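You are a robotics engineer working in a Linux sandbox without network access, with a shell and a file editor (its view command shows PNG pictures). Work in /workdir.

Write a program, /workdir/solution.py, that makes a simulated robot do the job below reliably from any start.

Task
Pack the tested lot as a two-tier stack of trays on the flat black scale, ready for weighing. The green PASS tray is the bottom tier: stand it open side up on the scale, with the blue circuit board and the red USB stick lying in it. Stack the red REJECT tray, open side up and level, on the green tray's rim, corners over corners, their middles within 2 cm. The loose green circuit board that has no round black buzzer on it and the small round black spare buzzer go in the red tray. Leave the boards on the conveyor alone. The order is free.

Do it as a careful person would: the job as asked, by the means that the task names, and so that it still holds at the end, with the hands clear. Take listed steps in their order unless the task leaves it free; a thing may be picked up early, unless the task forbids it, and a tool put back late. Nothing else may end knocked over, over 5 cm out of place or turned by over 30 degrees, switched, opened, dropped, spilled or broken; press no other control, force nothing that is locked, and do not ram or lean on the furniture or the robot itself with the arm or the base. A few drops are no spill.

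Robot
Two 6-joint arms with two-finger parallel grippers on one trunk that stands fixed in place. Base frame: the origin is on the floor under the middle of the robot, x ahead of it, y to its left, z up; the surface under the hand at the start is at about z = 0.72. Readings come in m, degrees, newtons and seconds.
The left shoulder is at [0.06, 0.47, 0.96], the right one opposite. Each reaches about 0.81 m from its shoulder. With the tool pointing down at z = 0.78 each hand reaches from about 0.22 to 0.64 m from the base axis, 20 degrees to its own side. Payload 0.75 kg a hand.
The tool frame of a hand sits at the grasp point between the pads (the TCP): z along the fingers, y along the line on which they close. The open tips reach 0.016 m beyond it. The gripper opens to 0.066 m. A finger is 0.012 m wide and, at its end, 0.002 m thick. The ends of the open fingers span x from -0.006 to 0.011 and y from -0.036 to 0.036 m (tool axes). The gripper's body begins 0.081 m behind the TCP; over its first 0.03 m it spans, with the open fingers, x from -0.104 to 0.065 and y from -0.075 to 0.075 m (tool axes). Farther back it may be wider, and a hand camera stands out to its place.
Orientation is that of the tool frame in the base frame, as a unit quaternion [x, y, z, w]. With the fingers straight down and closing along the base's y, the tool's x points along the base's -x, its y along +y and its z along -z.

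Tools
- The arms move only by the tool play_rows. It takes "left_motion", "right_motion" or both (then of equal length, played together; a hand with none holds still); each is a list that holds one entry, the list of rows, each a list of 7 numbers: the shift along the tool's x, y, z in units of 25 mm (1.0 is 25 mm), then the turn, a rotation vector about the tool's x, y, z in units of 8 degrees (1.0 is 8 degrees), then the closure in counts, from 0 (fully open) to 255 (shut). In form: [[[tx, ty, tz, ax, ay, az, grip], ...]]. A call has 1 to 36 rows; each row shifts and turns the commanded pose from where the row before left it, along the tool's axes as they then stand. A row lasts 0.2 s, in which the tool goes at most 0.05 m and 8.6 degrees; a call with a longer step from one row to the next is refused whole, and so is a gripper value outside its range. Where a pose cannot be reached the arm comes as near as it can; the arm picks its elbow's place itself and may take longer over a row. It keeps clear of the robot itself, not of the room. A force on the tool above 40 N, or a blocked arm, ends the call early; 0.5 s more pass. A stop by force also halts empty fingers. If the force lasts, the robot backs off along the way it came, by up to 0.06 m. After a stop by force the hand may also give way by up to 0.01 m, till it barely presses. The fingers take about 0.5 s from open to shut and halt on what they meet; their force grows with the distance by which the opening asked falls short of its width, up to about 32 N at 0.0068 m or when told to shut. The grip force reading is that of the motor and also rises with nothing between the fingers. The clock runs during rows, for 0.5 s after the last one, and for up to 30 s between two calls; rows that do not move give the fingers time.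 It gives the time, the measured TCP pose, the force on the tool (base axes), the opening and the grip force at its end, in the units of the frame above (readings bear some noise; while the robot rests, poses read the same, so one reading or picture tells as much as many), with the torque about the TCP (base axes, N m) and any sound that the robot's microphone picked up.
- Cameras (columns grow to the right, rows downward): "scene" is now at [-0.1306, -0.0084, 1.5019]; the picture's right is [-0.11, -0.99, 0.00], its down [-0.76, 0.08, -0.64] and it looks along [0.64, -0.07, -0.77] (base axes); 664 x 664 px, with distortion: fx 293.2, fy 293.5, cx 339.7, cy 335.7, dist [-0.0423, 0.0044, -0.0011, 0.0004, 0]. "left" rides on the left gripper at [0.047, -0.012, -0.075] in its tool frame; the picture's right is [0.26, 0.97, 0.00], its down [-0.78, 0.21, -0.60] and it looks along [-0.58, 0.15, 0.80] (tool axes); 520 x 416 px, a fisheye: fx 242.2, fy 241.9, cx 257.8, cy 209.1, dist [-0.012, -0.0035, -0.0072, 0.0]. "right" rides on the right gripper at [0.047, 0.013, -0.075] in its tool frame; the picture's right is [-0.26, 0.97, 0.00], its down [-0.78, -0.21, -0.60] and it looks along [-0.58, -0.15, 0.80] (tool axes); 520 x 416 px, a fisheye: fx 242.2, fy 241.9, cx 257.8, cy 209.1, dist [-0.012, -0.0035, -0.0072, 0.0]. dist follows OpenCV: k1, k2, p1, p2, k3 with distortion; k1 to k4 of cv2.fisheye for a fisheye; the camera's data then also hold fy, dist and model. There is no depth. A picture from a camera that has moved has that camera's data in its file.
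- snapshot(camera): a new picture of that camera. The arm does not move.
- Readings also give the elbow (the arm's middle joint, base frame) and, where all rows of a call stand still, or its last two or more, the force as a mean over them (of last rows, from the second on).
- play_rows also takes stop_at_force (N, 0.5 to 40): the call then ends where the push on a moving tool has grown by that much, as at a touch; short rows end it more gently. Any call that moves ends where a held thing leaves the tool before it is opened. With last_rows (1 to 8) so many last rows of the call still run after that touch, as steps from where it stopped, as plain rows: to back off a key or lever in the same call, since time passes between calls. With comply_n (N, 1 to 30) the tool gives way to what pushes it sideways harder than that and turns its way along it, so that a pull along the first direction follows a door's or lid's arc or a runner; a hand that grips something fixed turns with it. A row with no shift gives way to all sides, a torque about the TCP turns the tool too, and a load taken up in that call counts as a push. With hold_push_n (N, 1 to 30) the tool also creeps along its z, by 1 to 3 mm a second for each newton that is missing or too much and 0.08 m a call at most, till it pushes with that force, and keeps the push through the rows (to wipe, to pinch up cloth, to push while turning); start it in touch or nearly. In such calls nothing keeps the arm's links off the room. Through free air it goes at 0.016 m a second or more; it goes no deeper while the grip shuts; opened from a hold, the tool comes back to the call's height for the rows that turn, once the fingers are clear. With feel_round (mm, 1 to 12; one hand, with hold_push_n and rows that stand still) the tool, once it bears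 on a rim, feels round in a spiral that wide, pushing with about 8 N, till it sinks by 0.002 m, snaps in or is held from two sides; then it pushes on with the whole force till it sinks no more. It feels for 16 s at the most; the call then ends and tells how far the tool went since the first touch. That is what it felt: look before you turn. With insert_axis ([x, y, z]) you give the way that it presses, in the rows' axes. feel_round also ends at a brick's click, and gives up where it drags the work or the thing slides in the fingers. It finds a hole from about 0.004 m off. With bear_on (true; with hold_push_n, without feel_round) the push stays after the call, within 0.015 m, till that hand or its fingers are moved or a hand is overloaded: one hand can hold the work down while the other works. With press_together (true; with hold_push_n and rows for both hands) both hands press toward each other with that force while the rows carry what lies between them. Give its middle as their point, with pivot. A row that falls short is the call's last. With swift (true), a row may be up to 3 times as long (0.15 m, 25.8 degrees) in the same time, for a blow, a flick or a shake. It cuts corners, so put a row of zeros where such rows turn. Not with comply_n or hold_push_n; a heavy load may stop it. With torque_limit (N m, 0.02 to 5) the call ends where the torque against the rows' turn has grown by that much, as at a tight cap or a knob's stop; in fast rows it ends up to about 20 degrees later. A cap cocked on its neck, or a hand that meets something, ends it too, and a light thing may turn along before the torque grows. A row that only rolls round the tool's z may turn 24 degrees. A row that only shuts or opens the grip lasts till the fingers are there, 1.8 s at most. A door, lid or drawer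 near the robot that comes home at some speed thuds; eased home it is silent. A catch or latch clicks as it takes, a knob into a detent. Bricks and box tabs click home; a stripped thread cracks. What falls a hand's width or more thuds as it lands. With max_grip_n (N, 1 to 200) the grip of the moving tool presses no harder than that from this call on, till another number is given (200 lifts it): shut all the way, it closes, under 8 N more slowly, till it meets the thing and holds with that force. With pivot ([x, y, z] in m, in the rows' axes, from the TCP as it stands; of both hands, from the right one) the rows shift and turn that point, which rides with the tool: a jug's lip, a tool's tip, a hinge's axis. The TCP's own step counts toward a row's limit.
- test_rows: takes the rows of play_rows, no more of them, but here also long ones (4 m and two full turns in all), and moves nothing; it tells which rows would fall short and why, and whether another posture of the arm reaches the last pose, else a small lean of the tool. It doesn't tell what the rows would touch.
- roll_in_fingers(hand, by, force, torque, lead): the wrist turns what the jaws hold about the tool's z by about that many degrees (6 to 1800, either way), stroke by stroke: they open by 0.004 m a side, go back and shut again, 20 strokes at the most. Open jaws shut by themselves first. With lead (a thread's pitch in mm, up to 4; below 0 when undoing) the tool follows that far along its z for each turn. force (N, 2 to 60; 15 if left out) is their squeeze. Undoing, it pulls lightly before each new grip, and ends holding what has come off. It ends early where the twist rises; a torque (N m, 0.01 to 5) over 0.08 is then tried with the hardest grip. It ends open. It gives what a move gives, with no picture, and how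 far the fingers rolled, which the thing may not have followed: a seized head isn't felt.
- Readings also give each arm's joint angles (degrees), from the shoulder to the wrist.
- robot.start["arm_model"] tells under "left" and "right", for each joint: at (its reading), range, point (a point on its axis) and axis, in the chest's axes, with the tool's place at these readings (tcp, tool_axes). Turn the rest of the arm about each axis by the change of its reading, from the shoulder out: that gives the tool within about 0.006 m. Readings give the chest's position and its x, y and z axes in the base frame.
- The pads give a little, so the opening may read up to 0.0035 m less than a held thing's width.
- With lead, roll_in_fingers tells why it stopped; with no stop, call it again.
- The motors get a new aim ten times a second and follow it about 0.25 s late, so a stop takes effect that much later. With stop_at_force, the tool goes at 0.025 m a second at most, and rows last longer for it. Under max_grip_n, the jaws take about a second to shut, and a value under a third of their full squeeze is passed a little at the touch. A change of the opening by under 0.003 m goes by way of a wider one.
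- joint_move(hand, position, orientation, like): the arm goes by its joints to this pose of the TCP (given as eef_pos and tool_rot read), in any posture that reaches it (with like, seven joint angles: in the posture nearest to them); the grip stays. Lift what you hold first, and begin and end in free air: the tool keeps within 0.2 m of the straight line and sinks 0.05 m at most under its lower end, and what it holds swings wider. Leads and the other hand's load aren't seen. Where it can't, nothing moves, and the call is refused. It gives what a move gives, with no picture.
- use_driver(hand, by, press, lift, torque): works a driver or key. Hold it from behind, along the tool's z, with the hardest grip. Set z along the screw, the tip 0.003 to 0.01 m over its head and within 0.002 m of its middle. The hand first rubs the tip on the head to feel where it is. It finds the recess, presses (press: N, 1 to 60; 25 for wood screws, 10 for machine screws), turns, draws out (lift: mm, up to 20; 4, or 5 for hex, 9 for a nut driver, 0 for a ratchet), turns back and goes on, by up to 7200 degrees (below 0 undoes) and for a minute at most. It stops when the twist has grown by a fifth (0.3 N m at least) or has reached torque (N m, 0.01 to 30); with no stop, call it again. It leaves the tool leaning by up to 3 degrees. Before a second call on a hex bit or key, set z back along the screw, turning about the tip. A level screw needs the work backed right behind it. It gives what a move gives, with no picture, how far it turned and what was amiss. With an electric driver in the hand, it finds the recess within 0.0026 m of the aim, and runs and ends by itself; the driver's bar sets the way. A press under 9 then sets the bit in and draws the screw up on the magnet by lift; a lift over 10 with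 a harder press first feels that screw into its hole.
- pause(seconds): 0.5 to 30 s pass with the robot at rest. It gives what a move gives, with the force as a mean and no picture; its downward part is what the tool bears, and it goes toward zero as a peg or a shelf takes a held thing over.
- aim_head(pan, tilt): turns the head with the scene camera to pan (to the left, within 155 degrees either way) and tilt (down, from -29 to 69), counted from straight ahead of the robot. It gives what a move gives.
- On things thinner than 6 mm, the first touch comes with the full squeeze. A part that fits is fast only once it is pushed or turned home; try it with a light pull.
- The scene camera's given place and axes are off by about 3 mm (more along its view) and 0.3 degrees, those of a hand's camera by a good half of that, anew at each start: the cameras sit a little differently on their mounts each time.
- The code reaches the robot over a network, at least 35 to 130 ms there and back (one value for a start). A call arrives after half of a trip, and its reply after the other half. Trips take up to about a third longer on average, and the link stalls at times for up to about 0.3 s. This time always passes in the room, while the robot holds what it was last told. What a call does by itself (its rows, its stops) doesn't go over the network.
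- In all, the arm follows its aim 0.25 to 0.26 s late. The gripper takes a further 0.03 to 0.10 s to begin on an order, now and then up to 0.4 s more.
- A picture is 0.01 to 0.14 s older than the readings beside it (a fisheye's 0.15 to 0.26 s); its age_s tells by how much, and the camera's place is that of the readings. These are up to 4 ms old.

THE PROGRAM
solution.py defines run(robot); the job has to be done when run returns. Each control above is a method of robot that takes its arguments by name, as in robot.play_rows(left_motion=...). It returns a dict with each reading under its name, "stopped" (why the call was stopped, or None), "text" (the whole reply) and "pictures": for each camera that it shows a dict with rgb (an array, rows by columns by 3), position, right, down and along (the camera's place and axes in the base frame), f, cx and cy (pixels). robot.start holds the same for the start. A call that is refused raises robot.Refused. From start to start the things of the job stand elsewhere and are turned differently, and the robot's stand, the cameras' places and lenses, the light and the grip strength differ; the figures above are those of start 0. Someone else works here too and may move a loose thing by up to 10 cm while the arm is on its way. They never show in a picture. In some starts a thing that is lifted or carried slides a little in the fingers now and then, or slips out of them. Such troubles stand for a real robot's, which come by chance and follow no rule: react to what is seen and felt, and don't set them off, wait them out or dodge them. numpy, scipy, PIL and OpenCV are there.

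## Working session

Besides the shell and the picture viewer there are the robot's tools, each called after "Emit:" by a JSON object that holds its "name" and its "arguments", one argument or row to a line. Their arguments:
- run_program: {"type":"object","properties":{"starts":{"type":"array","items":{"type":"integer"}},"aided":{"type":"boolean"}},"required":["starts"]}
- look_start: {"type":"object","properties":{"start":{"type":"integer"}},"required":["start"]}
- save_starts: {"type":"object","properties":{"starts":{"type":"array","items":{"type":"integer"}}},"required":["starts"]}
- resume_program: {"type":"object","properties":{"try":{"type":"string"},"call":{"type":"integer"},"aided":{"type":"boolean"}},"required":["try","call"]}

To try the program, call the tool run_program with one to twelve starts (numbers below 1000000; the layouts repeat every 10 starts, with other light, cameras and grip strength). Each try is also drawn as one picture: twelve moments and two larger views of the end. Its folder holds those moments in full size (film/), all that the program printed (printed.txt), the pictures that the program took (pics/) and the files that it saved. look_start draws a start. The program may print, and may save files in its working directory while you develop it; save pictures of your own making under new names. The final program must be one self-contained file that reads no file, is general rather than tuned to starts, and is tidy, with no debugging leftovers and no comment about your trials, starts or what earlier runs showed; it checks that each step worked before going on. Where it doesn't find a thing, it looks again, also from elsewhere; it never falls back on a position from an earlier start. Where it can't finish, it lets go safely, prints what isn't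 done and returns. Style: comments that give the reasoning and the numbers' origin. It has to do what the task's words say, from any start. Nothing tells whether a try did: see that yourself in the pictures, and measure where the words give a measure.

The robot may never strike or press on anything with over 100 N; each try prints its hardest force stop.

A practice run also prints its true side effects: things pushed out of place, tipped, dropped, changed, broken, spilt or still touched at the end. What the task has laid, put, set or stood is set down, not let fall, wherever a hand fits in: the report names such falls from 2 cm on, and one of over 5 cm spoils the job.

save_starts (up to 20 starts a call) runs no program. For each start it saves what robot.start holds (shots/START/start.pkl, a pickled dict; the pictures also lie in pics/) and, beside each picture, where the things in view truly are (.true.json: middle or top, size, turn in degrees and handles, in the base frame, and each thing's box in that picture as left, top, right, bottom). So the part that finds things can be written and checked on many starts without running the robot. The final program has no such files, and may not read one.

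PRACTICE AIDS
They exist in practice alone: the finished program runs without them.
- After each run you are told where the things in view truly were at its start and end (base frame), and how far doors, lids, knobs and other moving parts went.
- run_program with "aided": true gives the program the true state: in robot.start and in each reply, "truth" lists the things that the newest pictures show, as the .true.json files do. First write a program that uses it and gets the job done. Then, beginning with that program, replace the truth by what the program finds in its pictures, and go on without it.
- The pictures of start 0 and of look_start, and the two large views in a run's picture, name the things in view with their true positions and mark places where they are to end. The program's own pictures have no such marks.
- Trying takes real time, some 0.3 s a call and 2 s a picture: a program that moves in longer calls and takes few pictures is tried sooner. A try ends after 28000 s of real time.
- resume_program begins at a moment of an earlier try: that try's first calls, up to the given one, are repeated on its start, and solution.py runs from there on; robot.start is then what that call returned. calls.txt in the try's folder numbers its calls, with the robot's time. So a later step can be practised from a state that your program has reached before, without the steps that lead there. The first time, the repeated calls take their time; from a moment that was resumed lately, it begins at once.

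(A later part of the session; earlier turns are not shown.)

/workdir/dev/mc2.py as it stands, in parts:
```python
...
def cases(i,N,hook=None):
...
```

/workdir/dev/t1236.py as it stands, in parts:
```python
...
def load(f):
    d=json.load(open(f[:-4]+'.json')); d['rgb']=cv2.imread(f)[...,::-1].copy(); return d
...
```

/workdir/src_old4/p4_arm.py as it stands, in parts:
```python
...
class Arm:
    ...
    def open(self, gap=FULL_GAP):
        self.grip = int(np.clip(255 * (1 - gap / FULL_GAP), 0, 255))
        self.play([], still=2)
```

```bash
cd /workdir && cat src/p2_things.py src/p5_bench.py
```

```text
# ---------------------------------------------------------------- things

TABLE = 0.72        # the bench's top (given)
WALL = 3 * MM       # a tray's walls and floor
FULL_GAP = 66 * MM  # the open gripper (given)
# With the fingers straight down an arm ends short of the scale. Each step of lean gains 24 mm,
# as the wrist lies 0.2 m behind the fingers.
LEANS = np.array([0, 7, -7, 14, -14, 21, -21, 28, -28, 35, -35, 42]) * DEG


def down(yaw=0.0, lean=0.0, roll=0.0):
    """Tool axes with the fingers down. The tool's x (the camera's side) points to yaw; a positive
    lean tips the hand over to that side, a positive roll to the right of it."""
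    return turn(z=yaw) @ turn(x=roll) @ turn(y=lean) @ np.diag([1.0, -1.0, -1.0])


def pinch(point, yaw, lean, roll=0.0):
    """The hand's pose when the lowest corner of its finger tips is level with point. The tips lie
    16 mm beyond the TCP (given); their corners lie 7 mm either side of x = 1 mm."""
    tips = pose(np.add(point, (0, 0, 7 * MM * abs(np.sin(lean)))), down(yaw, lean, roll))
    return tips @ pose((-1 * MM, 0, -16 * MM))


class Thing:
    """A thing of the job. Its frame: middle of the underside, x along its length, z up.

    A shape is its length, width and height in mm, and the two heights at which its near and far
    edges show. Its seat is its pose on its holder (the scale or a tray), or in the base frame if
    it has none; so what is packed goes along with its tray. A thing is astray from when it has
    left the fingers unplanned till it has been set down properly.

    What can be carried also has grips (hand poses in its frame), openings (gaps to come down with,
    the preferred one first) and a thickness (the gaps that can be read while it is held).
    """

    corner = 2 * MM  # the rounded part of a corner, left out of the outline
    pitch = 2 * MM   # between the points of the outline
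    cell = 1.5 * MM  # grid of the search, a small part of the thing's width
    ring = 4 * MM    # width of the ring round it, in which its colour should not show
    band = np.inf    # how far in from the outline its colour should show
    slack = 3 * MM   # how far an edge may lie from where the search put it; less than to the next edge
    fussy = 0.5      # how much an uneven ring counts against a place
    bare = 0.4       # the share of the ring that has to be in view for a full score
    faint = 0.15     # the least score that counts as seen; a clear view scores 0.5 to 1
    least = 0.45     # the least share of the visible outline that has to lie on edges
    parts = ()       # raised parts of another colour

    def __init__(self, name, colour, *shapes):
        self.name, self.colour, self.shapes = name, colour, shapes
        self.holder, self.seat, self.astray = None, None, False
        self.take_shape(shapes[0])

    def take_shape(self, shape):
        self.shape = shape
        self.size, self.outline_z = np.array(shape[:3]) * MM, np.array(shape[3:]) * MM
        self.corners = box(self.size * [-.5, -.5, 0], self.size * [.5, .5, 1])
        self.rim = self.edge()

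    @property
    def pose(self):
        """Where it is in the base frame; None if that is not known."""
        if self.holder is None:
            return self.seat
        return None if self.holder.pose is None else self.holder.pose @ self.seat

    @property
    def aslant(self):
        """Whether it may lean on others; the small things are too short to bridge anything."""
        return self.astray and self.size[0] > 60 * MM

    def put(self, T, holder=None):
        self.holder, self.seat = holder, T if holder is None else inv(holder.pose) @ T

    def lose(self, T=None):
        """Note that it lies somewhere near its last pose, or near T, perhaps on a slant."""
        self.put(self.pose if T is None else T)
        self.astray = True

    def turned_like(self, T, like):
        """An outline does not tell the ends apart: T or T turned end for end, whichever is nearer to like."""
        return T if like is None or T[:3, 0] @ like[:3, 0] >= 0 else T @ flat(0, 0, 0, np.pi)

    def trust(self, fit):
        """What a patch of its colour is worth, by the share of the outline that lies on edges."""
        return fit.share ** 1.5

    def blocks(self):
        """Boxes (low and high corner) that a hand must keep out of."""
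        return [(self.corners[0], self.corners[-1])]

    def covers(self, point, margin=0.0):
        return (np.abs(apply(inv(self.pose), point)[:2]) < self.size[:2] / 2 + margin).all()

    def edge(self):
        """Points round its underside, with their outward normals."""
        half = self.size[:2] / 2
        points, normals = [], []
        for axis, sign in itertools.product((0, 1), (-1, 1)):
            n, t = np.eye(3)[axis] * sign, np.eye(3)[1 - axis]
            span = half[1 - axis] - self.corner
            for s in np.linspace(-span, span, int(2 * span / self.pitch) + 2):
                points.append(n * half[axis] + t * s)
                normals.append(n)
        return np.array(points), np.array(normals)

    def outline(self, eye):
        """Points on the silhouette seen from eye: the foot of the sides that face it, the top of the others."""
        points, normals = self.rim[0].copy(), self.rim[1]
        points[:, 2] = np.where(((eye - points) * normals).sum(1) > 0, *self.outline_z)
        return points, normals

    def stencil(self, yaw, eye, cell, ring):
        """Masks of the silhouette and of a ring round it, as seen on the plane at half its height.
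        The blurred strip along the outline belongs to neither."""
        n = int((np.linalg.norm(self.size) * 0.7 + 2 * ring) / cell)

        def drawn(points):
            rays = points @ turn(z=yaw).T - eye
            on_plane = eye[:2] + rays[:, :2] * (self.outline_z.mean() - eye[2]) / rays[:, 2:]
            hull = cv2.convexHull(np.int32(np.round((on_plane[:, ::-1] / cell + n) * 16)))
            return cv2.fillConvexPoly(np.zeros((2 * n + 1, 2 * n + 1), np.uint8), hull, 1, shift=4)

        inside = drawn(np.vstack([self.rim[0] + (0, 0, z) for z in self.outline_z]))
        distance = cv2.distanceTransform(1 - inside, cv2.DIST_L2, 5) * cell
        around = (distance > ring / 2) & (distance < ring * 1.5)
        depth = (cv2.distanceTransform(inside, cv2.DIST_L2, 5) - 0.5) * cell
        inside &= (depth > ring / 6) & (depth < self.band)
        for part in self.parts:
            inside &= 1 - drawn(part.corners)
        return np.float32(inside), np.float32(around)


class Front(Thing):
    """The conveyor's blue front, a landmark. More blue stands behind it, so its ring is uneven."""

    cell, fussy, faint = 4 * MM, 0.0, 0.3


class Scale(Thing):
    """Only its border counts, since a tray may cover the rest. Shadows and fixtures are dark
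    too, so its outline weighs more than its colour."""

    corner, pitch = 22 * MM, 6 * MM
    cell, ring = 4 * MM, 8 * MM
    slack, band = 12 * MM, 17 * MM
    faint = 0.05

    def trust(self, fit):
        """It is read from the robot's side. A sheen can hide its near end, so that the rest looks
        like a scale that stands crosswise; only a clear view is believed in that."""
        return fit.share ** 3 * (1 if abs(wrap(yaw_of(fit.pose), np.pi)) < 45 * DEG else 0.2)


class Tray(Thing):
    """Too wide for the gripper, so it is pinched by a wall."""

    corner, pitch = 7 * MM, 5 * MM
    cell, ring = 3 * MM, 8 * MM
    slack, band = 15 * MM, 20 * MM
    # The opening leaves 15 mm either side of the wall. The pads give, so a wall reads about 2 mm.
    openings, thickness = (34 * MM,), (0.5 * MM, 6 * MM)

    def blocks(self):
        low, high = self.corners[0], self.corners[-1]
        return [wall for axis in np.eye(3, dtype=bool)[:2] for wall in
                ((low, np.where(axis, low + WALL, high)), (np.where(axis, high - WALL, low), high))]

    def grips(self):
        """At the middle of a wall, where the weight does not twist it in the pads, with 22 mm of
        wall between them and the tips 10 mm over the floor."""
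        for side in range(4):
            out = side * np.pi / 2
            middle = turn(z=out)[:, 0] * (self.size[side % 2] - WALL) / 2 + (0, 0, 13 * MM)
            for camera, lean in itertools.product((-1, 1), LEANS):
                yield pinch(middle, out + camera * np.pi / 2, lean)


class Board(Thing):
    """Its top is 5 mm high and carries two connector rows, 6 mm wide, 25 mm either side of its
    middle. Its whole width leaves the open fingers only 2 mm a side, so it is pinched by a row,
    unless it lies on its face."""

    corner, pitch = 2 * MM, 3 * MM
    cell, ring = 2 * MM, 4 * MM
    slack, faint = 4 * MM, 0.08
    parts = [Solid(box((-38 * MM, s * 22 * MM, 5 * MM), (38 * MM, s * 28 * MM, 12 * MM))) for s in (-1, 1)]
    overturned = False

    @property
    def openings(self):
        return (FULL_GAP,) if self.overturned else (24 * MM,)

    @property
    def thickness(self):
        return (50 * MM, 63 * MM) if self.overturned else (2.5 * MM, 10 * MM)

    def grips(self):
        """Within 10 mm of a row's middle, as other parts stand near its ends; a hand that leans for
        reach takes its own side of that. The 3 degrees of roll let the inner finger land on the
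        board first, so that the outer one closes over the board's edge and not against it."""
        for row, yaw, lean in itertools.product((-1, 1), (0, np.pi), LEANS):
            along = np.cos(yaw) * np.clip(lean / (15 * DEG), -1, 1) * 10 * MM
            if self.overturned:
                yield pinch((0, row * 1 * MM, 0), yaw, lean)
            else:
                yield pinch((along, row * 25 * MM, 5 * MM), yaw, lean, row * np.cos(yaw) * 3 * DEG)

    def note_side(self, view):
        """On the underside the board's own colour shows where the black connectors would."""
        rows = apply(self.pose, np.array([(x, y, 11) for x in np.linspace(-34, 34, 30) for y in (-25, 25)]) * MM)
        seen = view.shows(rows)
        tint = view.sample(view.map(self.colour), view.project(rows)[None])[0]
        self.overturned = seen.sum() > 10 and np.median(tint[seen]) > 15


class Stick(Thing):
    """Its frame is that of its red body, which is gripped across its width."""

    openings, thickness = (36 * MM, 28 * MM), (6 * MM, 21 * MM)

    def blocks(self):
        """The bare plug stands out by up to 14 mm, at either end for all the outline tells."""
        return [(self.corners[0] - (14 * MM, 0, 0), self.corners[-1] + (14 * MM, 0, 0))]

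    def grips(self):
        """A rolled hand gets in beside a wall; it is raised by what its lower finger sinks."""
        for yaw, lean, roll in itertools.product((0, np.pi), LEANS, (0, 12 * DEG, -12 * DEG)):
            yield pinch((0, 0, 14 * MM * abs(roll)), yaw, lean, roll)


class Buzzer(Thing):
    """A dark dot of a few pixels, like any screw or hole; what sets it apart is the bare bench all round."""

    cell, ring = 1 * MM, 4 * MM
    fussy, bare, faint, least = 2.0, 0.8, 0.12, 0.52
    openings, thickness = (30 * MM, 22 * MM), (7 * MM, 15 * MM)

    def grips(self):
        for yaw, lean in itertools.product(np.arange(0, 360, 30) * DEG, LEANS):
            yield pinch((0, 0, 0), yaw, lean)

    def trust(self, fit):
        return 0.5 + 0.5 * fit.share

    def turned_like(self, T, like):
        return T if like is None else pose(T[:3, 3], like[:3, :3])

    def edge(self):
        angles = np.arange(0, 360, 15) * DEG
        normals = np.column_stack([np.cos(angles), np.sin(angles), 0 * angles])
        return normals * self.size[0] / 2, normals


# ---------------------------------------------------------------- what stands where

# Boxes to keep out of. The robot's stand differs by 5 cm ahead and sideways, so each box is drawn
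# where its fixture comes nearest. Parts may lie close to the rear ones, which are therefore shifted
# by as much as the conveyor's front is seen to stand from FRONT.
STAND_PLAY = 0.05
DECK = ((-0.2, -0.7, 0.0), (0.18, 0.7, 0.855))       # what the robot's shoulders stand on
FRAME = ((0.22, -0.62, 0.0), (0.75, -0.51, 1.11))    # the guard at the bench's right end
POST = ((0.63, -0.62, 0.0), (0.75, -0.51, 1.40))     # its far post
CONVEYOR = ((0.65, -0.55, 0.0), (0.72, 0.27, 0.815))
MACHINE = ((0.70, -0.55, 0.0), (1.00, 0.90, 0.93))   # the test station behind the conveyor
PANEL = ((0.52, 0.225, 0.0), (0.75, 0.80, 0.80))     # the controls, with their buttons
NEAR, REAR = (DECK, FRAME, POST), (CONVEYOR, MACHINE, PANEL)
FRONT = np.array([0.652, -0.166, TABLE])
# The bench between these. The boards with a buzzer ride on the conveyor, which is left out of the
# search, so the green board that is found here is the loose one.
BENCH_MIDDLE, BENCH_SPAN = (0.45, 0.04), (0.22, 0.53)
# How far a hand's camera and the scene camera may disagree about a place. The scene camera is off
# by up to 10 mm on the bench, and a hand by up to 15 mm (measured). A tilt of the hand that has
# not been taken out adds as much again: 6 degrees (given) over the 0.25 m from which it looks.
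LEVEL_ERROR, TILTED_ERROR = 25 * MM, 50 * MM


class Bench:
    """What is known of the things, and how pictures bring it up to date."""

    def __init__(self):
        self.front, self.rear = Front("conveyor's front", "blue", (740, 4, 95, 0, 95)), np.eye(4)
        self.scale = Scale("scale", "dark", (220, 170, 18, 0, 18))
        self.green = Tray("green tray", "green", (160, 120, 35, 0, 35))
        self.red = Tray("red tray", "red", (160, 120, 35, 0, 35))
        self.blue = Board("blue board", "blue", (94, 62, 12, 3.5, 5))
        self.board = Board("green board", "green", (94, 62, 12, 3.5, 5))
        # The stick's second shape is that on its narrow side, where it may land after a slip.
        self.stick = Stick("USB stick", "red", (43.5, 18, 9, 2.5, 6.5), (43.5, 9, 18, 2.5, 15.5))
        self.buzzer = Buzzer("buzzer", "dark", (12.6, 12.6, 10, 0, 10))
        self.parts = [self.blue, self.board, self.stick, self.buzzer]
        # Large before small: each is found first, and then kept from passing for those after it.
        self.things = [self.scale, self.green, self.red] + self.parts
        # Where each thing goes. Of those that are ready, the first in this order is taken.
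        self.homes = {self.buzzer: self.red, self.green: self.scale, self.stick: self.green,
                      self.blue: self.green, self.red: self.green, self.board: self.red}
        self.misses = []  # (thing, pose) where the scene camera saw a part and a hand did not get it

    def todo(self):
        return [thing for thing, home in self.homes.items() if thing.holder is not home]

    def ready(self, thing):
        """Whether its home is in place; the red tray, as a lid, also waits for what goes under it.
        Parts that lie where the stack is to be built are packed first, wherever their trays stand."""
        if self.green.holder is None and self.scale.pose is not None:
            loose = [t for t in self.parts if t.holder is None and t.pose is not None]
            on_scale = [t for t in loose if any(self.scale.covers(c, -10 * MM) for c in apply(t.pose, t.corners))]
            if on_scale:
                return thing in on_scale
            # Up to 60 mm behind the scale, the stack would hide the buzzer and be in the hand's way.
            if thing is self.buzzer and thing in loose and self.scale.covers(thing.pose[:3, 3] - (60 * MM, 0, 0)):
                return True
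        first = [self.homes[thing]] + [self.stick, self.blue] * (thing is self.red)
        return not set(first) & set(self.todo())

    def others(self, thing=None):
        """The things whose place is known, but for this one and what it holds."""
        return [t for t in self.things if t.pose is not None and (thing is None or thing not in (t, t.holder))]

    def room(self, thing):
        """What the hand that takes a thing must keep clear of."""
        return Room(self.rear, [t for t in self.others() if t is not thing])

    def spots(self, thing):
        """Where a thing may go, in its home's frame."""
        home = self.homes[thing]
        if thing is self.green:
            # The pan's middle lies 18 mm beyond the scale's, away from the tare button. 12 mm is
            # well on the pan and spares the arms some reach.
            far = np.sign(home.pose[0, 0])
            return [flat(far * 12 * MM, 0, home.size[2], yaw) for yaw in (np.pi / 2, -np.pi / 2)]
        if thing is self.red:
            return [flat(0, 0, home.size[2], yaw) for yaw in (0, np.pi)]

        # A tray takes a board and a small part, each at its own end of the 154 x 114 mm floor.
        mate = next(t for t in self.parts if self.homes[t] is home and t is not thing)
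        end = np.sign(mate.seat[0, 3]) if mate.holder is home else 0
        if isinstance(thing, Board):
            # As near the middle as 9 mm from its mate allows, and at least 7 mm from the wall.
            xs = (-23 * MM, 23 * MM)
            if end:
                near = (end * apply(mate.seat, mate.rim[0])[:, 0]).min()
                xs = [-end * np.clip(thing.size[0] / 2 + 9 * MM - near, 0, 23 * MM)]
            return [flat(x, 0, WALL, yaw) for x in xs for yaw in (0, np.pi)]
        # The right end if both are free, as far from the wall as leaves the board its room.
        end = -end or -np.sign(home.pose[1, 0])
        x, turns = (44, (90, -90)) if thing is self.stick else (41, range(0, 360, 30))
        return [flat(end * x * MM, y * MM, WALL, yaw * DEG) for y in (0, -12, 12) for yaw in turns]

    def masked(self, view, thing):
        """The view, without what other things hide or could pass off as this one."""
        masked = copy.copy(view)
        masked.blockers = list(view.blockers)
        if isinstance(thing, (Stick, Buzzer)):
            # The panel has small red and black buttons.
            masked.blockers.append((self.rear, Solid(box(*PANEL), 15 * MM)))
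        for other in self.others(thing):
            if other in self.parts and self.things.index(other) > self.things.index(thing):
                continue
            if other in self.parts or other.colour == thing.colour:
                # All of it, unless it is in the tier below the one that is looked into.
                if not (thing.holder is self.red and other.pose[2, 3] < self.red.pose[2, 3] - 10 * MM):
                    masked.blockers.append((other.pose, Solid(other.corners, 4 * MM)))
            elif isinstance(other, Tray) and not (thing.aslant or other is thing.holder or thing is self.red):
                # Only its walls, and not for what may stand on them or is known to lie between them.
                masked.blockers += [(other.pose, Solid(box(*wall), 1 * MM)) for wall in other.blocks()]
        return masked

    def floor(self, thing, eye, point):
        """The height at which a thing stands that is seen from eye in the direction of point: in or
        on a tray, on the scale or on the bench. A part that seems less than 20 mm in on a top more
        likely lies beside it; a tray that seems 20 mm out is too wide to stand beside it."""
        for holder in (self.red, self.green, self.scale):
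            if holder.pose is None or self.things.index(holder) >= self.things.index(thing):
                continue
            inside = isinstance(holder, Tray) and thing in self.parts
            z = holder.pose[2, 3] + (WALL if inside else holder.size[2])
            middle = eye + (point - eye) * (z + thing.outline_z.mean() - eye[2]) / (point[2] - eye[2])
            if holder.covers(middle, 0 if inside else -20 * MM if thing in self.parts else 20 * MM):
                return z
        return TABLE

    def floor_under(self, thing, point):
        return self.floor(thing, point + (0, 0, 1), point)

    def floors(self, thing, point):
        """The heights at which a thing may have come to lie near a point; a large one also on a rim."""
        near = point + np.array(list(itertools.product((-0.09, 0, 0.09), (-0.09, 0, 0.09), [0])))
        rims = {tray.pose[2, 3] + tray.size[2] for tray in self.others(thing)
                if thing.aslant and isinstance(tray, Tray) and tray.covers(point, 0.06)}
        return rims | {self.floor_under(thing, p) for p in near}

    def spot(self, view, thing, middle, span, base, sigma):
        """The best fit of a thing in a view, on whatever it stands; None if there is none."""
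        view = self.masked(view, thing)
        for fit in find(view, thing, middle, span, base, sigma):
            point = apply(fit.pose, (0, 0, thing.outline_z.mean()))
            z = self.floor(thing, view.place[:3, 3], point)
            if abs(z - base) > 10 * MM and not thing.aslant:
                fit = (find(view, thing, point[:2], (0.06, 0.06), z, sigma) + [fit])[0]
            # What the scene camera sees where a hand has twice got nothing is something else.
            if sigma is HAND_SIGMA or sum(t is thing and apart(T, fit.pose) < 15 * MM for t, T in self.misses) < 2:
                return fit
        return None

    def refit(self, view, thing, guess, sigma=HAND_SIGMA, least=0.6):
        """The thing's pose close to a guess, from a view that may show only a part of it; of a
        tray, the share least of what shows has to fit. The guess itself if too little is in view
        to tell; None if the thing is not there."""
        view, tray, enough = self.masked(view, thing), isinstance(thing, Tray), min(len(thing.rim[0]) / 4, 15)
        fit = fit_outline(view, thing, guess if tray else search_near(view, thing, guess, 10 * MM)[1], sigma)
        if fit.shown < enough:
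            return guess
        # A label's edge can pass for a wall's, and two walls fit at any height. So unless all of a tray
        # fits, it is sought as far round, up and down as a hand may be off. Its colour decides, or,
        # where too little of that is in view to count, the nearness to the guess.
        if tray and fit.share < 0.95:
            starts = [raised(guess, dz) for dz in np.arange(-30, 31, 10) * MM if abs(dz) < 6 * sigma[2]]
            others = [fit_outline(view, thing, search_near(view, thing, T, TILTED_ERROR)[1], sigma) for T in starts]
            fit = max([fit] + [other for other in others if other.share > 0.8 and other.count >= enough],
                      key=lambda fit: max(search_near(view, thing, fit.pose, 0, [0])[0], thing.faint) * fit.share ** 2
                      / (1 + np.sum(((fit.pose - guess)[:3, 3] / TILTED_ERROR) ** 2)))
        return fit.pose if fit.share > (least if tray else thing.least) else None

    def stands(self, view):
        """Whether the scene camera shows the stack where a hand left it; its place is noted anew.
        Only a strip of the green tray shows; 16 mm leaves that some error within the task's 20 mm."""
        green, red = self.green, self.red
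        T = self.refit(view, red, red.pose, SCENE_SIGMA)
        if T is None or apart(T, red.pose) > TILTED_ERROR:
            return False
        view, below = copy.copy(view), levelled(T @ inv(red.seat), green.pose[2, 3])
        view.blockers = view.blockers + [(T, Solid(red.corners))]
        if apart(T, search_near(view, green, below, 40 * MM, [0])[1]) > 16 * MM:
            return False
        green.put(below, green.holder)
        return True

    def survey(self, view):
        """Find the scale, the trays and all that is not yet packed in the scene camera's view.
        What is astray is left to the hands' cameras, which can tell a slant."""
        middle, span = FRONT[:2] + STAND_PLAY / 2, np.full(2, 2 * STAND_PLAY)
        score, T = search(view, self.front, middle, span, TABLE, self.front.cell, [90 * DEG])[0]
        if score > self.front.faint:
            self.rear = pose(T[:3, 3] - FRONT)
        # The fixtures are masked where they are farthest, so as to hide nothing on the bench.
        view.blockers = [(pose((STAND_PLAY, STAND_PLAY * (fixture is PANEL), 0)), Solid(box(*fixture)))
                         for fixture in REAR]
        scale, green, red = self.scale, self.green, self.red
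        if red.holder is green and not self.stands(view):
            red.lose()
        covered = red.holder is green or (red.astray and green.pose is not None and green.covers(red.pose[:3, 3], 0.08))
        for thing in self.things:
            if thing in self.parts:
                hidden = thing.holder is not None
            else:
                hidden = covered or (thing is scale and green.astray)
            if hidden or thing.astray:
                continue
            fit = self.spot(view, thing, BENCH_MIDDLE, BENCH_SPAN, TABLE, SCENE_SIGMA)
            # A tray on the scale hides its far edge, and a fit may then slide by 20 mm along the
            # rest. So the scale keeps its place, unless it shows well somewhere else.
            if thing is scale and scale.pose is not None and fit is not None and (
                    apart(fit.pose, scale.pose) < 30 * MM or fit.score < 2 * scale.faint):
                continue
            if fit is not None:
                thing.put(thing.turned_like(levelled(fit.pose), thing.pose), thing.holder)
            elif thing.pose is not None and thing in self.parts:
                thing.lose()
        if scale.pose is None or green.pose is None or green.astray or (covered and green.holder is scale):
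            return
        # Within these bounds the green tray rests firmly on the pan, clear of the tare button.
        off = minus(green.pose, scale.pose @ self.spots(green)[0])
        square = np.linalg.norm(off[:3]) < 12 * MM and abs(wrap(off[5], np.pi)) < 8 * DEG
        green.put(green.pose, scale if square else None)

    def sight(self, view, thing, middle):
        """The best fit of a thing round a point in a hand's view; None if there is none.
        Someone may have moved it by 10 cm (given), and the hand's error comes on top of that."""
        lost = thing.astray or thing.pose is None
        shapes, bases = (thing.shapes, self.floors(thing, middle)) if lost else ([thing.shape], [middle[2]])
        best, lies = None, thing.shape
        for shape, base in itertools.product(shapes, bases):
            thing.take_shape(shape)
            fit = self.spot(view, thing, middle[:2], (0.13, 0.13), base, HAND_SIGMA)
            if fit is not None and (best is None or fit.score > best.score):
                best, lies = fit, shape
        thing.take_shape(lies)
        return best

    def see(self, arm, thing, view):
        """Look for a thing round where it should be, and tell whether it is there.
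        A clear view of a tray corrects the hand's pose; any other view corrects the thing's."""
        before = thing.pose
        fit = self.sight(view, thing, before[:3, 3])
        if fit is None:
            return False
        T = thing.turned_like(fit.pose, before)
        # An uncorrected hand may be off by 6 degrees and more (given), a corrected one by about 2.
        level = tilt_of(T) < (4 if thing.aslant else 9) * DEG
        sure = fit.share > 0.85 and fit.spread[3:5].max() < 2 * DEG
        if isinstance(thing, Tray) and level and sure and not thing.astray:
            # The tray is level, so the tilt that shows is the camera's and is taken out about the camera.
            eye = view.place[:3, 3]
            known = pose(eye, levelled(T)[:3, :3] @ T[:3, :3].T) @ pose(-eye) @ T
            known = levelled(known, self.floor(thing, eye, apply(known, (0, 0, thing.outline_z.mean()))))
            # As far as the hand's own error can explain the rest, the tray is where the scene
            # camera saw it. Beyond that it has been moved, and only its height and level are known.
            if apart(known, before) < LEVEL_ERROR and abs(minus(known, before)[5]) < 9 * DEG:
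                known = levelled(before, known[2, 3])
            arm.correct(T, known)
            view.place, T = arm.hand @ arm.mount, known
        elif level:
            T = levelled(T)
        thing.put(T, thing.holder)
        if thing.astray and isinstance(thing, Board):
            thing.note_side(view)
        return True

    def lies_in(self, arm, thing, view):
        """Whether the view shows a part down in its tray, with every corner between the walls and
        under the rim; it is noted either way. One that is already packed may also be out of sight."""
        home, packed = self.homes[thing], thing.holder is not None
        thing.put(thing.pose, home)
        if self.see(arm, thing, view):
            corners = apply(thing.seat, thing.corners)
            inside = (np.abs(corners) < home.size * (0.5, 0.5, 1) + (4 * MM, 4 * MM, 0)).all()
        else:
            inside = packed and self.masked(view, thing).shows(apply(thing.pose, thing.corners)).mean() < 0.6
        if inside:
            thing.seat, thing.astray = levelled(thing.seat, WALL), False
        else:
            thing.lose()
        return inside
```

```bash
cd /workdir && cat > /tmp/q.py <<'E'
import pickle, numpy as np
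np.set_printoptions(precision=1, suppress=True, linewidth=200)
for s in (169,179,164,160):
    d=pickle.load(open(f'runs/041_start{s}/cases.pkl','rb'))
    print(s)
    for c in d['cases']:
        if c['thing']=='buzzer' and c['kind']=='refit':
            g=c['args'][0]; P=c['place']; tr=c['truth']['buzzer']
            print(c['call'],'guess',g[:3,3]*1000,'cam-guess',(P[:3,3]-g[:3,3])*1000,'truth',tr[:3,3]*1000)
E
python3 /tmp/q.py; grep -n "def minus" -A3 solution.py | head; grep -n "def straddle" -A22 solution.py
```

```text
169
147 guess [ 422.3 -109.7  716.3] cam-guess [-12.8 -56.1 121.8] truth [ 401. -111.  720.]
155 guess [ 422.1 -106.7  724. ] cam-guess [-13.7 -58.6  86.2] truth [ 401. -111.  720.]
166 guess [ 421.9 -108.3  724.4] cam-guess [-14.4 -59.1  85.7] truth [ 401. -111.  720.]
178 guess [ 421.2 -109.4  724.6] cam-guess [-13.9 -58.5  86.2] truth [ 401. -111.  720.]
190 guess [ 420.3 -109.6  724. ] cam-guess [-13.9 -58.7  86.1] truth [ 401. -111.  720.]
202 guess [ 421.4 -108.3  724.7] cam-guess [-14.  -59.1  85.8] truth [ 401. -111.  720.]
214 guess [ 420.9 -110.4  724.1] cam-guess [-14.  -58.7  86.1] truth [ 401. -111.  720.]
234 guess [ 421.6 -109.6  716.8] cam-guess [-11.  -53.1 123.9] truth [ 401. -111.  720.]
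242 guess [ 420.  -105.7  724.8] cam-guess [-12.8 -58.7  86.3] truth [ 401. -111.  720.]
254 guess [ 418.8 -110.3  723.9] cam-guess [-14.  -58.1  86.5] truth [ 401. -111.  720.]
257 guess [414.7 -37.8 841.9] cam-guess [-13.2 -57.7  86.2] truth [398. -40. 837.]
179
147 guess [ 421.7 -108.   717.3] cam-guess [-15.  -66.2 114.6] truth [ 401. -111.  720.]
157 guess [ 422.7 -106.   726.3] cam-guess [-14.5 -68.   79.6] truth [ 401. -111.  720.]
168 guess [ 420.6 -110.8  726.2] cam-guess [-14.5 -68.   79.6] truth [ 401. -111.  720.]
179 guess [ 421.8 -110.   726.3] cam-guess [-14.5 -68.1  79.5] truth [ 401. -111.  720.]
190 guess [ 422.1 -109.7  726.3] cam-guess [-14.7 -68.2  79.4] truth [ 401. -111.  720.]
202 guess [ 423.2 -109.   726.2] cam-guess [-14.8 -68.6  79.1] truth [ 401. -111.  720.]
213 guess [ 421.3 -110.4  726.2] cam-guess [-15.1 -68.   79.5] truth [ 401. -111.  720.]
238 guess [ 421.3 -108.   717.7] cam-guess [-13.8 -65.7 114.9] truth [ 401. -111.  720.]
246 guess [ 420.7 -106.9  725.8] cam-guess [-14.3 -67.4  80.2] truth [ 401. -111.  720.]
258 guess [ 420.9 -109.   725.9] cam-guess [-15.4 -68.1  79.3] truth [ 401. -111.  720.]
269 guess [ 418.7 -110.9  725.6] cam-guess [-14.3 -67.   80.4] truth [ 401. -111.  720.]
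272 guess [407.2 -45.8 840. ] cam-guess [-12.3 -67.4  80.2] truth [393. -49. 833.]
164
15 guess [ 548.2 -100.5  717.1] cam-guess [ 23.4 -14.2 137.2] truth [ 550. -109.  720.]
25 guess [550.  -99.3 718.3] cam-guess [ 20.3 -12.2 102.3] truth [ 550. -109.  720.]
36 guess [ 549.3 -101.   718.7] cam-guess [ 21.3 -10.6 102.3] truth [ 550. -109.  720.]
49 guess [ 550.1 -100.3  718.3] cam-guess [ 21.1 -11.6 102.2] truth [ 550. -109.  720.]
60 guess [ 549.  -101.2  718.4] cam-guess [ 21.3 -11.4 102.2] truth [ 550. -109.  720.]
71 guess [ 549.6 -100.   718.8] cam-guess [ 20.8 -11.5 102.3] truth [ 550. -109.  720.]
82 guess [ 549.1 -100.3  718.7] cam-guess [ 21.4 -11.4 102.2] truth [ 550. -109.  720.]
108 guess [ 553.7 -100.8  714.3] cam-guess [-64.1 -23.6 113.9] truth [ 550. -109.  720.]
117 guess [554.9 -98.4 719.9] cam-guess [-64.2 -22.5  79.5] truth [ 550. -109.  720.]
128 guess [550.  -98.  720.9] cam-guess [-63.5 -22.5  80.1] truth [ 550. -109.  720.]
139 guess [ 547.  -102.1  719.6] cam-guess [-63.  -22.1  80.6] truth [ 550. -109.  720.]
147 guess [ 550.  -100.9  723.2] cam-guess [-63.1 -21.8  80.6] truth [ 550. -109.  720.]
158 guess [ 547.2 -100.2  719.9] cam-guess [-63.5 -21.9  80.3] truth [ 550. -109.  720.]
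161 guess [ 376.3 -347.4  790.1] cam-guess [-21.2  63.4  82.2] truth [ 372. -357.  786.]
160
154 guess [ 615.5 -244.4  715.5] cam-guess [-65.   13.4 117.2] truth [ 612. -239.  720.]
163 guess [ 616.8 -245.5  720. ] cam-guess [-66.8  13.5  79.5] truth [ 612. -239.  720.]
171 guess [ 612.4 -248.1  724. ] cam-guess [-66.8  14.7  79.3] truth [ 612. -239.  720.]
181 guess [ 614.9 -241.6  717.6] cam-guess [ 13.3 -20.8 140.5] truth [ 612. -239.  720.]
189 guess [ 620.4 -236.7  721.4] cam-guess [ 10.7 -23.5 101.8] truth [ 612. -239.  720.]
201 guess [ 616.4 -239.9  720.2] cam-guess [ 12.5 -22.7 101.8] truth [ 613. -238.  720.]
204 guess [ 425.4 -136.9  846.6] cam-guess [ 13.1 -20.1 101.5] truth [ 426. -129.  845.]
73:def minus(A, B):
74-    """Shift and turn (six numbers, base axes) that take pose B to pose A."""
75-    return np.r_[A[:3, 3] - B[:3, 3], Rotation.from_matrix(A[:3, :3] @ B[:3, :3].T).as_rotvec()]
76-
1509:    def straddle(self, plan):
1510-        """With the open finger tips down, see that the buzzer stands between the pads' middles, and
1511-        aim anew till it does. They are 12 mm wide (given), and their edges would squeeze it out."""
1512-        arm, thing = plan.arm, plan.thing
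1513-        for _ in range(TRIES):
1514-            view, middle = arm.view(), levelled(plan.held)
1515-            T = self.bench.refit(view, thing, middle)
1516-            if T is None:
1517-                break
1518-            # It is too small for a picture to tell its distance well, but the touch has told that.
1519-            off, sight = (T - middle)[:3, 3], (T - view.place)[:3, 3]
1520-            off -= sight * off[2] / sight[2]
1521-            thing.put(pose(off) @ middle)
1522-            if (np.abs(off @ arm.hand[:3, :2]) < (2.5 * MM, 5 * MM)).all():
1523-                return
1524-            arm.move(raised(thing.pose @ plan.grip, 30 * MM))
1525-            arm.touch_down(thing.pose @ plan.grip, 14 * MM)
1526-        raise Trouble("the fingers do not get round the buzzer")
1527-
1528-    def pick(self, thing):
1529-        """Grip a thing. The parts are so flat that the finger tips first feel for what they lie on."""
1530-        plan = self.approach(thing)
1531-        arm, goal = plan.arm, thing.pose @ plan.grip
```

```bash
cd /workdir && ls runs/041_start169 runs/041_start169/pics | head -60; sed -n 150,170p runs/041_start169/calls.txt | cut -c1-300; cat src/p6_plan.py
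```

```text
runs/041_start169:
calls.txt
cases.pkl
film
film.png
log.txt
pics
printed.txt
solution.py

runs/041_start169/pics:
000_left.json
000_left.png
000_right.json
000_right.png
000_scene.json
000_scene.png
007_scene.json
007_scene.png
011_left.json
011_left.png
016_left.json
016_left.png
024_left.json
024_left.png
044_scene.json
044_scene.png
047_right.json
047_right.png
051_right.json
051_right.png
053_right.json
053_right.png
067_right.json
067_right.png
086_right.json
086_right.png
089_scene.json
089_scene.png
092_left.json
092_left.png
096_left.json
096_left.png
098_left.json
098_left.png
109_left.json
109_left.png
128_left.json
128_left.png
131_scene.json
131_scene.png
135_right.json
135_right.png
139_right.json
139_right.png
146_left.json
146_left.png
149_left.json
149_left.png
151_left.json
150 306.7 s play_rows
151 308.0 s play_rows
152 309.2 s play_rows
153 310.4 s play_rows
154 311.5 s play_rows
155 311.6 s snapshot
156 313.4 s play_rows
157 314.8 s play_rows
158 316.1 s play_rows
159 317.3 s play_rows
160 318.5 s play_rows
161 319.8 s play_rows
162 321.0 s play_rows
163 322.3 s play_rows
164 323.5 s play_rows
165 324.5 s play_rows
166 324.6 s snapshot
167 326.2 s play_rows
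168 327.6 s play_rows
169 328.9 s play_rows
170 330.1 s play_rows


# ---------------------------------------------------------------- planning
# Costs are squares of a shortfall over its scale, so that about 1 means "worth avoiding".

LOOK_HEIGHT = 90 * MM  # from this far over its grip a part shows whole between the open fingers


class Room:
    """The fixtures, the rear ones with their shift, and some things as boxes to keep clear of;
    solid counts a tray's inside too."""

    def __init__(self, shift, things, solid=False):
        boxes = [(np.eye(4), *fixture) for fixture in NEAR] + [(inv(shift), *fixture) for fixture in REAR]
        for thing in things:
            boxes += [(inv(thing.pose), *b) for b in (Thing.blocks(thing) if solid else thing.blocks())]
        self.back, self.low, self.high = (np.array(column) for column in zip(*boxes))

    def clearance(self, balls):
        """The least gap between the balls and the boxes; below 0 where they overlap."""
        local = np.einsum("bij,pj->pbi", self.back[:, :3, :3], balls[:, :3]) + self.back[:, :3, 3]
        out = np.maximum(self.low - local, local - self.high)
        distance = np.linalg.norm(np.maximum(out, 0), axis=-1) + np.minimum(out.max(-1), 0)
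        return (distance.min(1) - balls[:, 3]).min()


class Plan:
    """Which arm takes a thing, by which grip (the hand in the thing's frame), and to which spot."""

    def __init__(self, arm, thing, grip, opening, home, spot):
        self.arm, self.thing, self.grip, self.opening, self.home, self.spot = arm, thing, grip, opening, home, spot

    @property
    def target(self):
        return self.home.pose @ self.spot

    @property
    def held(self):
        """Where the thing is while the hand holds it."""
        return self.arm.hand @ inv(self.grip)


def awkwardness(arm, T, gap, room, lift):
    """The cost of having the hand at T and at lift over it, and the joint angles at T.
    These are None where it cannot be done."""
    q, over = arm.angles(T), raised(T, lift)
    high = None if q is None else arm.chain.angles(arm.as_read(over), q)
    if high is None:
        return np.inf, None
    balls = arm.balls(T, q, gap)
    fingers, body = balls[balls[:, 3] <= 10 * MM], balls[balls[:, 3] > 10 * MM]
    clear = min(room.clearance(balls), room.clearance(arm.balls(over, high, FULL_GAP)),
                (body[:, 2] - body[:, 3]).min() - TABLE - 10 * MM)
    # The balls stand out from the body by about 10 mm, and from the fingers by 2 mm.
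    if clear < -10 * MM or room.clearance(fingers) < -2 * MM:
        return np.inf, None
    strain = max(arm.chain.strain(arm.as_read(T), q), arm.chain.strain(arm.as_read(over), high))
    return strain + (max(15 * MM - clear, 0) / (5 * MM)) ** 2, q


def make_plan(bench, arms, thing, failed=()):
    """The arm, the grip and the spot that keep farthest from limits and obstacles at both ends;
    None if there are none. Upright grips come first, and grips unlike those that have failed."""
    home, room, picks, plans = bench.homes[thing], bench.room(thing), [], []
    for arm, grip, opening in itertools.product(arms, thing.grips(), thing.openings):
        cost, q = awkwardness(arm, thing.pose @ grip, opening, room, LOOK_HEIGHT)
        if q is not None:
            lean, roll = np.arccos(-grip[2, 2]), abs(grip[2, 1])
            cost += (lean / (14 * DEG)) ** 2 + roll / (3 * DEG) + (thing.openings[0] - opening) / (2 * MM)
            cost += 3 * sum(old is not None and old.arm is arm and old.thing is thing and
                            np.linalg.norm(minus(old.grip, grip)[3:]) < 40 * DEG for old in failed)
            picks.append((cost, arm, grip, opening, q))

    for cost, arm, grip, opening, q in sorted(picks, key=lambda pick: pick[0]):
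        if len(plans) > 5 and cost > sorted(p[0] for p in plans)[5]:
            break  # the far end only adds to a cost, so no later grip gets among the best six
        for spot in bench.spots(thing):
            final = home.pose @ spot @ grip
            # There the fingers are a little open, and come from over a tray's rim.
            extra, end = awkwardness(arm, final, thing.thickness[1] + 4 * MM, room, 70 * MM)
            if thing is bench.red:
                # Held by the wall on its own side, 78 mm out, it leaves the other hand room to watch.
                extra += (78 * MM - (final - home.pose)[1, 3] * np.sign(arm.chain.shoulder[1])) / (15 * MM)
            if end is not None:
                winding = 0.4 * abs(end[5] - q[5]) + 0.1 * abs(q[5])
                plans.append((cost + extra + winding, Plan(arm, thing, grip, opening, home, spot), q))

    ranked = sorted(plans, key=lambda p: p[0])
    return next((plan for _, plan, q in ranked if way(bench, plan, thing.pose, plan.target, q)), None)


def way(bench, plan, start, end, q):
    """Hand poses that carry a thing from start to over end; None if the arm cannot follow them.
    It keeps 20 mm from what lies between and goes no higher, so that a slip is only a short fall."""
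    arm, thing, grip = plan.arm, plan.thing, plan.grip
    room = Room(bench.rear, bench.others(thing), solid=True)
    # A load may hang 14 mm lower than thought: it draws the arm down, and tips by degrees in the fingers.
    under = np.column_stack([thing.rim[0] - (0, 0, 14 * MM), np.zeros(len(thing.rim[0]))])
    shape = np.vstack([under, [np.r_[apply(grip, b[:3]), b[3]] for b in hand_balls(thing.thickness[1])[:-2]]])
    for long_way in (False, True):  # the wrist's range may only allow the turn the other way round
        path = [levelled(start, TABLE)] + line(levelled(start, TABLE), levelled(end, TABLE), 22 * MM, long_way)
        lifts = np.full(len(path), 38 * MM)  # the least clears any part; 0.12 m clears the stack
        for i, T in enumerate(path):
            while lifts[i] < 0.12 and room.clearance(
                    np.column_stack([apply(raised(T, lifts[i]), shape[:, :3]), shape[:, 3]])) < 20 * MM:
                lifts[i] += 4 * MM
        lifts[0] = max(lifts[0], start[2, 3] - TABLE)
        # The arm trails by a row (given), so a height is kept a step before and after, and then ramps off.
        steps = np.arange(len(path))
        lifts = (lifts - 18 * MM * np.maximum(np.abs(steps - steps[:, None]) - 1, 0)).max(1)
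        path = [raised(T, lift) @ grip for T, lift in zip(path, lifts)]
        path = line(start @ grip, path[0], 12 * MM) + path[1:]
        if arm.chain.follow([arm.as_read(T) for T in path], q) is not None:
            return path
    return None


def vantage(bench, arm, eyes, aim, targets, like=None, beside=None):
    """A hand pose with the camera at one of eyes, best the first, that shows most of the targets.
    The hand stays turned much as in the pose like, and clear of the balls beside."""
    room, best = Room(bench.rear, bench.others(), solid=True), (np.inf, None)
    # The fingers fill the lower part of the picture, so the camera nods to put aim above its middle.
    for eye, spin, nod in itertools.product(eyes, np.arange(0, 360, 20) * DEG, np.array([10, 20, 30]) * DEG):
        along = (aim - eye) / np.linalg.norm(aim - eye)
        right = np.cross(along, (np.cos(spin), np.sin(spin), 0))
        right /= np.linalg.norm(right)
        camera = pose(eye, np.column_stack([right, np.cross(along, right), along]) @ turn(x=-nod))
        T = camera @ inv(arm.mount)
        q = arm.angles(T)
        if q is None:
            continue
        view, balls = View(arm.lens, place=camera), arm.balls(T, q, FULL_GAP)
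        view.blockers = [(T, solid) for solid in finger_solids(FULL_GAP, 5 * MM)]
        # The hand may not be corrected yet, which takes 30 mm off its room.
        clear = min(room.clearance(balls) - 30 * MM, np.inf if beside is None else between(balls, beside))
        cost = (30 * (1 - view.shows(targets).mean()) + np.linalg.norm(eye - eyes[0]) / (10 * MM)
                + arm.chain.strain(arm.as_read(T), q) + 0.3 * abs(q[5]) + (max(40 * MM - clear, 0) / (10 * MM)) ** 2)
        if like is not None:
            cost += np.linalg.norm(minus(T, like)[3:]) / (30 * DEG)
        if clear > 0 and cost < best[0]:
            best = cost, T
    if best[1] is None:
        raise Trouble("the %s hand cannot get a view" % arm.side)
    return best[1]
```

```bash
cd /workdir && cat > solution.py <<'E'
import numpy as np
from scipy.spatial.transform import Rotation
def run(robot):
    s=robot.start
    print('reply',s['right_eef_pos'],s['right_tool_rot'],s['t'])
    for i in range(3):
        r=robot.snapshot(camera='right'); p=r['pictures']['right']
        print('snap',r.get('right_eef_pos'),r.get('right_tool_rot'),r.get('t'),p['position'],p['along'],p.get('age_s'))
        r=robot.pause(seconds=0.5)
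        print('pause',r['right_eef_pos'],r['right_tool_rot'],r['t'])
        R=Rotation.from_quat(r['right_tool_rot']).as_matrix()
        print(' mount',R.T@(np.array(p['position'])-r['right_eef_pos']))
E
cat runs/041_start169/pics/000_right.json | head -c 700; echo; python3 - <<'E'
import pickle,numpy as np
from scipy.spatial.transform import Rotation
import glob
for f in sorted(glob.glob('/workdir/shots/*/start.pkl'))[:6]:
    s=pickle.load(open(f,'rb'))
    for side in ('left','right'):
        R=Rotation.from_quat(s[side+'_tool_rot']).as_matrix(); p=s['pictures'][side]
        print(f[-16:],side,(R.T@(np.array(p['position'])-s[side+'_eef_pos'])*1000).round(2))
E
```

```text
{"position": [0.289, -0.094, 1.084], "right": [0.2555, 0.9668, -0.0097], "down": [0.78, -0.2002, 0.593], "along": [0.5713, -0.1591, -0.8052], "f": 242.2, "cx": 257.8, "cy": 209.1, "fy": 241.9, "dist": [-0.012, -0.0035, -0.0072, 0.0], "model": "fisheye", "age_s": 0.204}
hots/0/start.pkl left [ 47.28 -13.14 -75.16]
hots/0/start.pkl right [ 48.51  13.84 -76.  ]
hots/1/start.pkl left [ 47.33 -12.79 -75.23]
hots/1/start.pkl right [ 47.93  13.08 -75.99]
ots/10/start.pkl left [ 46.78 -12.59 -75.03]
ots/10/start.pkl right [ 47.68  10.74 -76.02]
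ots/11/start.pkl left [ 47.33 -12.24 -75.19]
ots/11/start.pkl right [ 45.53  12.63 -75.96]
ots/12/start.pkl left [ 47.55 -12.65 -75.05]
ots/12/start.pkl right [ 46.91  14.04 -76.01]
ots/13/start.pkl left [ 46.95 -12.6  -74.94]
ots/13/start.pkl right [ 48.23  11.93 -76.03]
```

Emit:
{"name": "resume_program", "arguments": {
  "try": "041_start169",
  "call": 165
}}

```text
start 169: the program ran to its end; ended at 327 s after 6 calls; force stops 0; side effects: none; picture: runs/042_start169/film.png
truly, at the start (base frame, m): pass tray middle [0.347, 0.221, 0.737], turned -107.0 degrees; kitchen scale pan top [0.395, 0.0, 0.738], turned -90.0 degrees; circuit board middle [0.597, 0.196, 0.727], turned -129.0 degrees; pass tray top [0.347, 0.221, 0.723], turned -107.0 degrees; usb stick middle [0.568, -0.347, 0.724], turned 168.0 degrees; reject tray middle [0.36, -0.296, 0.737], turned -90.0 degrees; circuit board without a buzzer middle [0.477, 0.331, 0.726], turned 7.0 degrees; reject tray top [0.36, -0.296, 0.723], turned -90.0 degrees; spare buzzer middle [0.401, -0.111, 0.725], turned 0.0 degrees; kitchen scale middle [0.377, 0.0, 0.729], turned -90.0 degrees; kitchen scale tare button middle [0.291, -0.055, 0.739], slid to -0.0 (shut 0.0, open 0.002); black stop button middle [0.6, 0.33, 0.779], slid to -0.0 (shut 0.0, open 0.005); number five board carrier middle [0.597, 0.05, 0.733], turned 0.0 degrees; green start button middle [0.6, 0.39, 0.779], slid to -0.0 (shut 0.0, open 0.005); red emergency stop middle [0.695, 0.335, 0.799], slid to 0.0 (shut 0.0, open 0.008); station selector middle [0.6, 0.455, 0.784], turned to 60.0 degrees (shut 0.0, open 120.0)
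truly, at the end (base frame, m): pass tray middle [0.392, -0.003, 0.755], turned -89.0 degrees; kitchen scale pan top [0.395, 0.0, 0.738], turned -90.0 degrees; circuit board middle [0.392, 0.018, 0.749], turned -180.0 degrees; pass tray top [0.392, -0.003, 0.741], turned -89.0 degrees; reject tray middle [0.392, -0.001, 0.79], turned -89.0 degrees; circuit board without a buzzer middle [0.477, 0.331, 0.726], turned 7.0 degrees; reject tray top [0.392, -0.001, 0.776], turned -89.0 degrees; spare buzzer middle [0.401, -0.111, 0.725], turned 0.0 degrees; kitchen scale middle [0.377, 0.0, 0.729], turned -90.0 degrees; kitchen scale tare button middle [0.291, -0.055, 0.739], slid to -0.0 (shut 0.0, open 0.002); number five board carrier middle [0.597, 0.05, 0.733], turned 0.0 degrees; station selector middle [0.6, 0.455, 0.784], turned to 60.0 degrees (shut 0.0, open 120.0); green start button middle [0.6, 0.39, 0.779], slid to -0.0 (shut 0.0, open 0.005); speed dial middle [0.6, 0.525, 0.784], turned to 60.0 degrees (shut 0.0, open 120.0); right amplifier lead middle [0.786, -0.057, 0.814]; black stop button middle [0.6, 0.33, 0.779], slid to -0.0 (shut 0.0, open 0.005)
truly, parts that move: kitchen scale tare button slides from 0 (shut) to 2 (open) mm: -0 at the start, -0 to -0 on the way, -0 at the end; black stop button slides from 0 (shut) to 5 (open) mm: -0 at the start, -0 to -0 on the way, -0 at the end; green start button slides from 0 (shut) to 5 (open) mm: -0 at the start, -0 to -0 on the way, -0 at the end; red emergency stop slides from 0 (shut) to 8 (open) mm: 0 at the start, 0 to 0 on the way, 0 at the end; station selector turns from 0 (shut) to 120 (open) degrees: 60 at the start, 60 to 60 on the way, 60 at the end; speed dial turns from 0 (shut) to 120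 (open) degrees: 60 at the start, 60 to 60 on the way, 60 at the end; direction switch turns from 0 (shut) to 90 (open) degrees: 90 at the start, 90 to 90 on the way, 90 at the end; main switch turns from 0 (shut) to 90 (open) degrees: 90 at the start, 90 to 90 on the way, 90 at the end
reply [0.4017, -0.1043, 0.7413] [0.704, -0.703, -0.07, -0.069] 322.9
snap None None None [ 0.388  -0.164   0.8071] [ 0.1516  0.7224 -0.6746] 0.221
pause [0.402, -0.1039, 0.7417] [0.704, -0.703, -0.07, -0.069] 324.1
 mount [ 0.04612327  0.0141759  -0.07587396]
snap None None None [ 0.3882 -0.1638  0.8074] [ 0.152   0.7229 -0.674 ] 0.202
pause [0.4022, -0.1034, 0.7421] [0.704, -0.703, -0.07, -0.069] 325.4
 mount [ 0.04643704  0.01417624 -0.07583459]
snap None None None [ 0.3884 -0.1635  0.8076] [ 0.1523  0.7233 -0.6735] 0.219
pause [0.4024, -0.1031, 0.7424] [0.704, -0.703, -0.07, -0.069] 326.6
 mount [ 0.04645661  0.01417611 -0.07573653]
```

Emit:
{"name": "save_starts", "arguments": {
  "starts": [169,179,164,160]
}}

```text
shots/169: start.pkl, pics/000_scene.true.json, pics/000_right.true.json, pics/000_left.true.json
shots/179: start.pkl, pics/000_scene.true.json, pics/000_right.true.json, pics/000_left.true.json
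shots/164: start.pkl, pics/000_scene.true.json, pics/000_right.true.json, pics/000_left.true.json
shots/160: start.pkl, pics/000_scene.true.json, pics/000_right.true.json, pics/000_left.true.json
```

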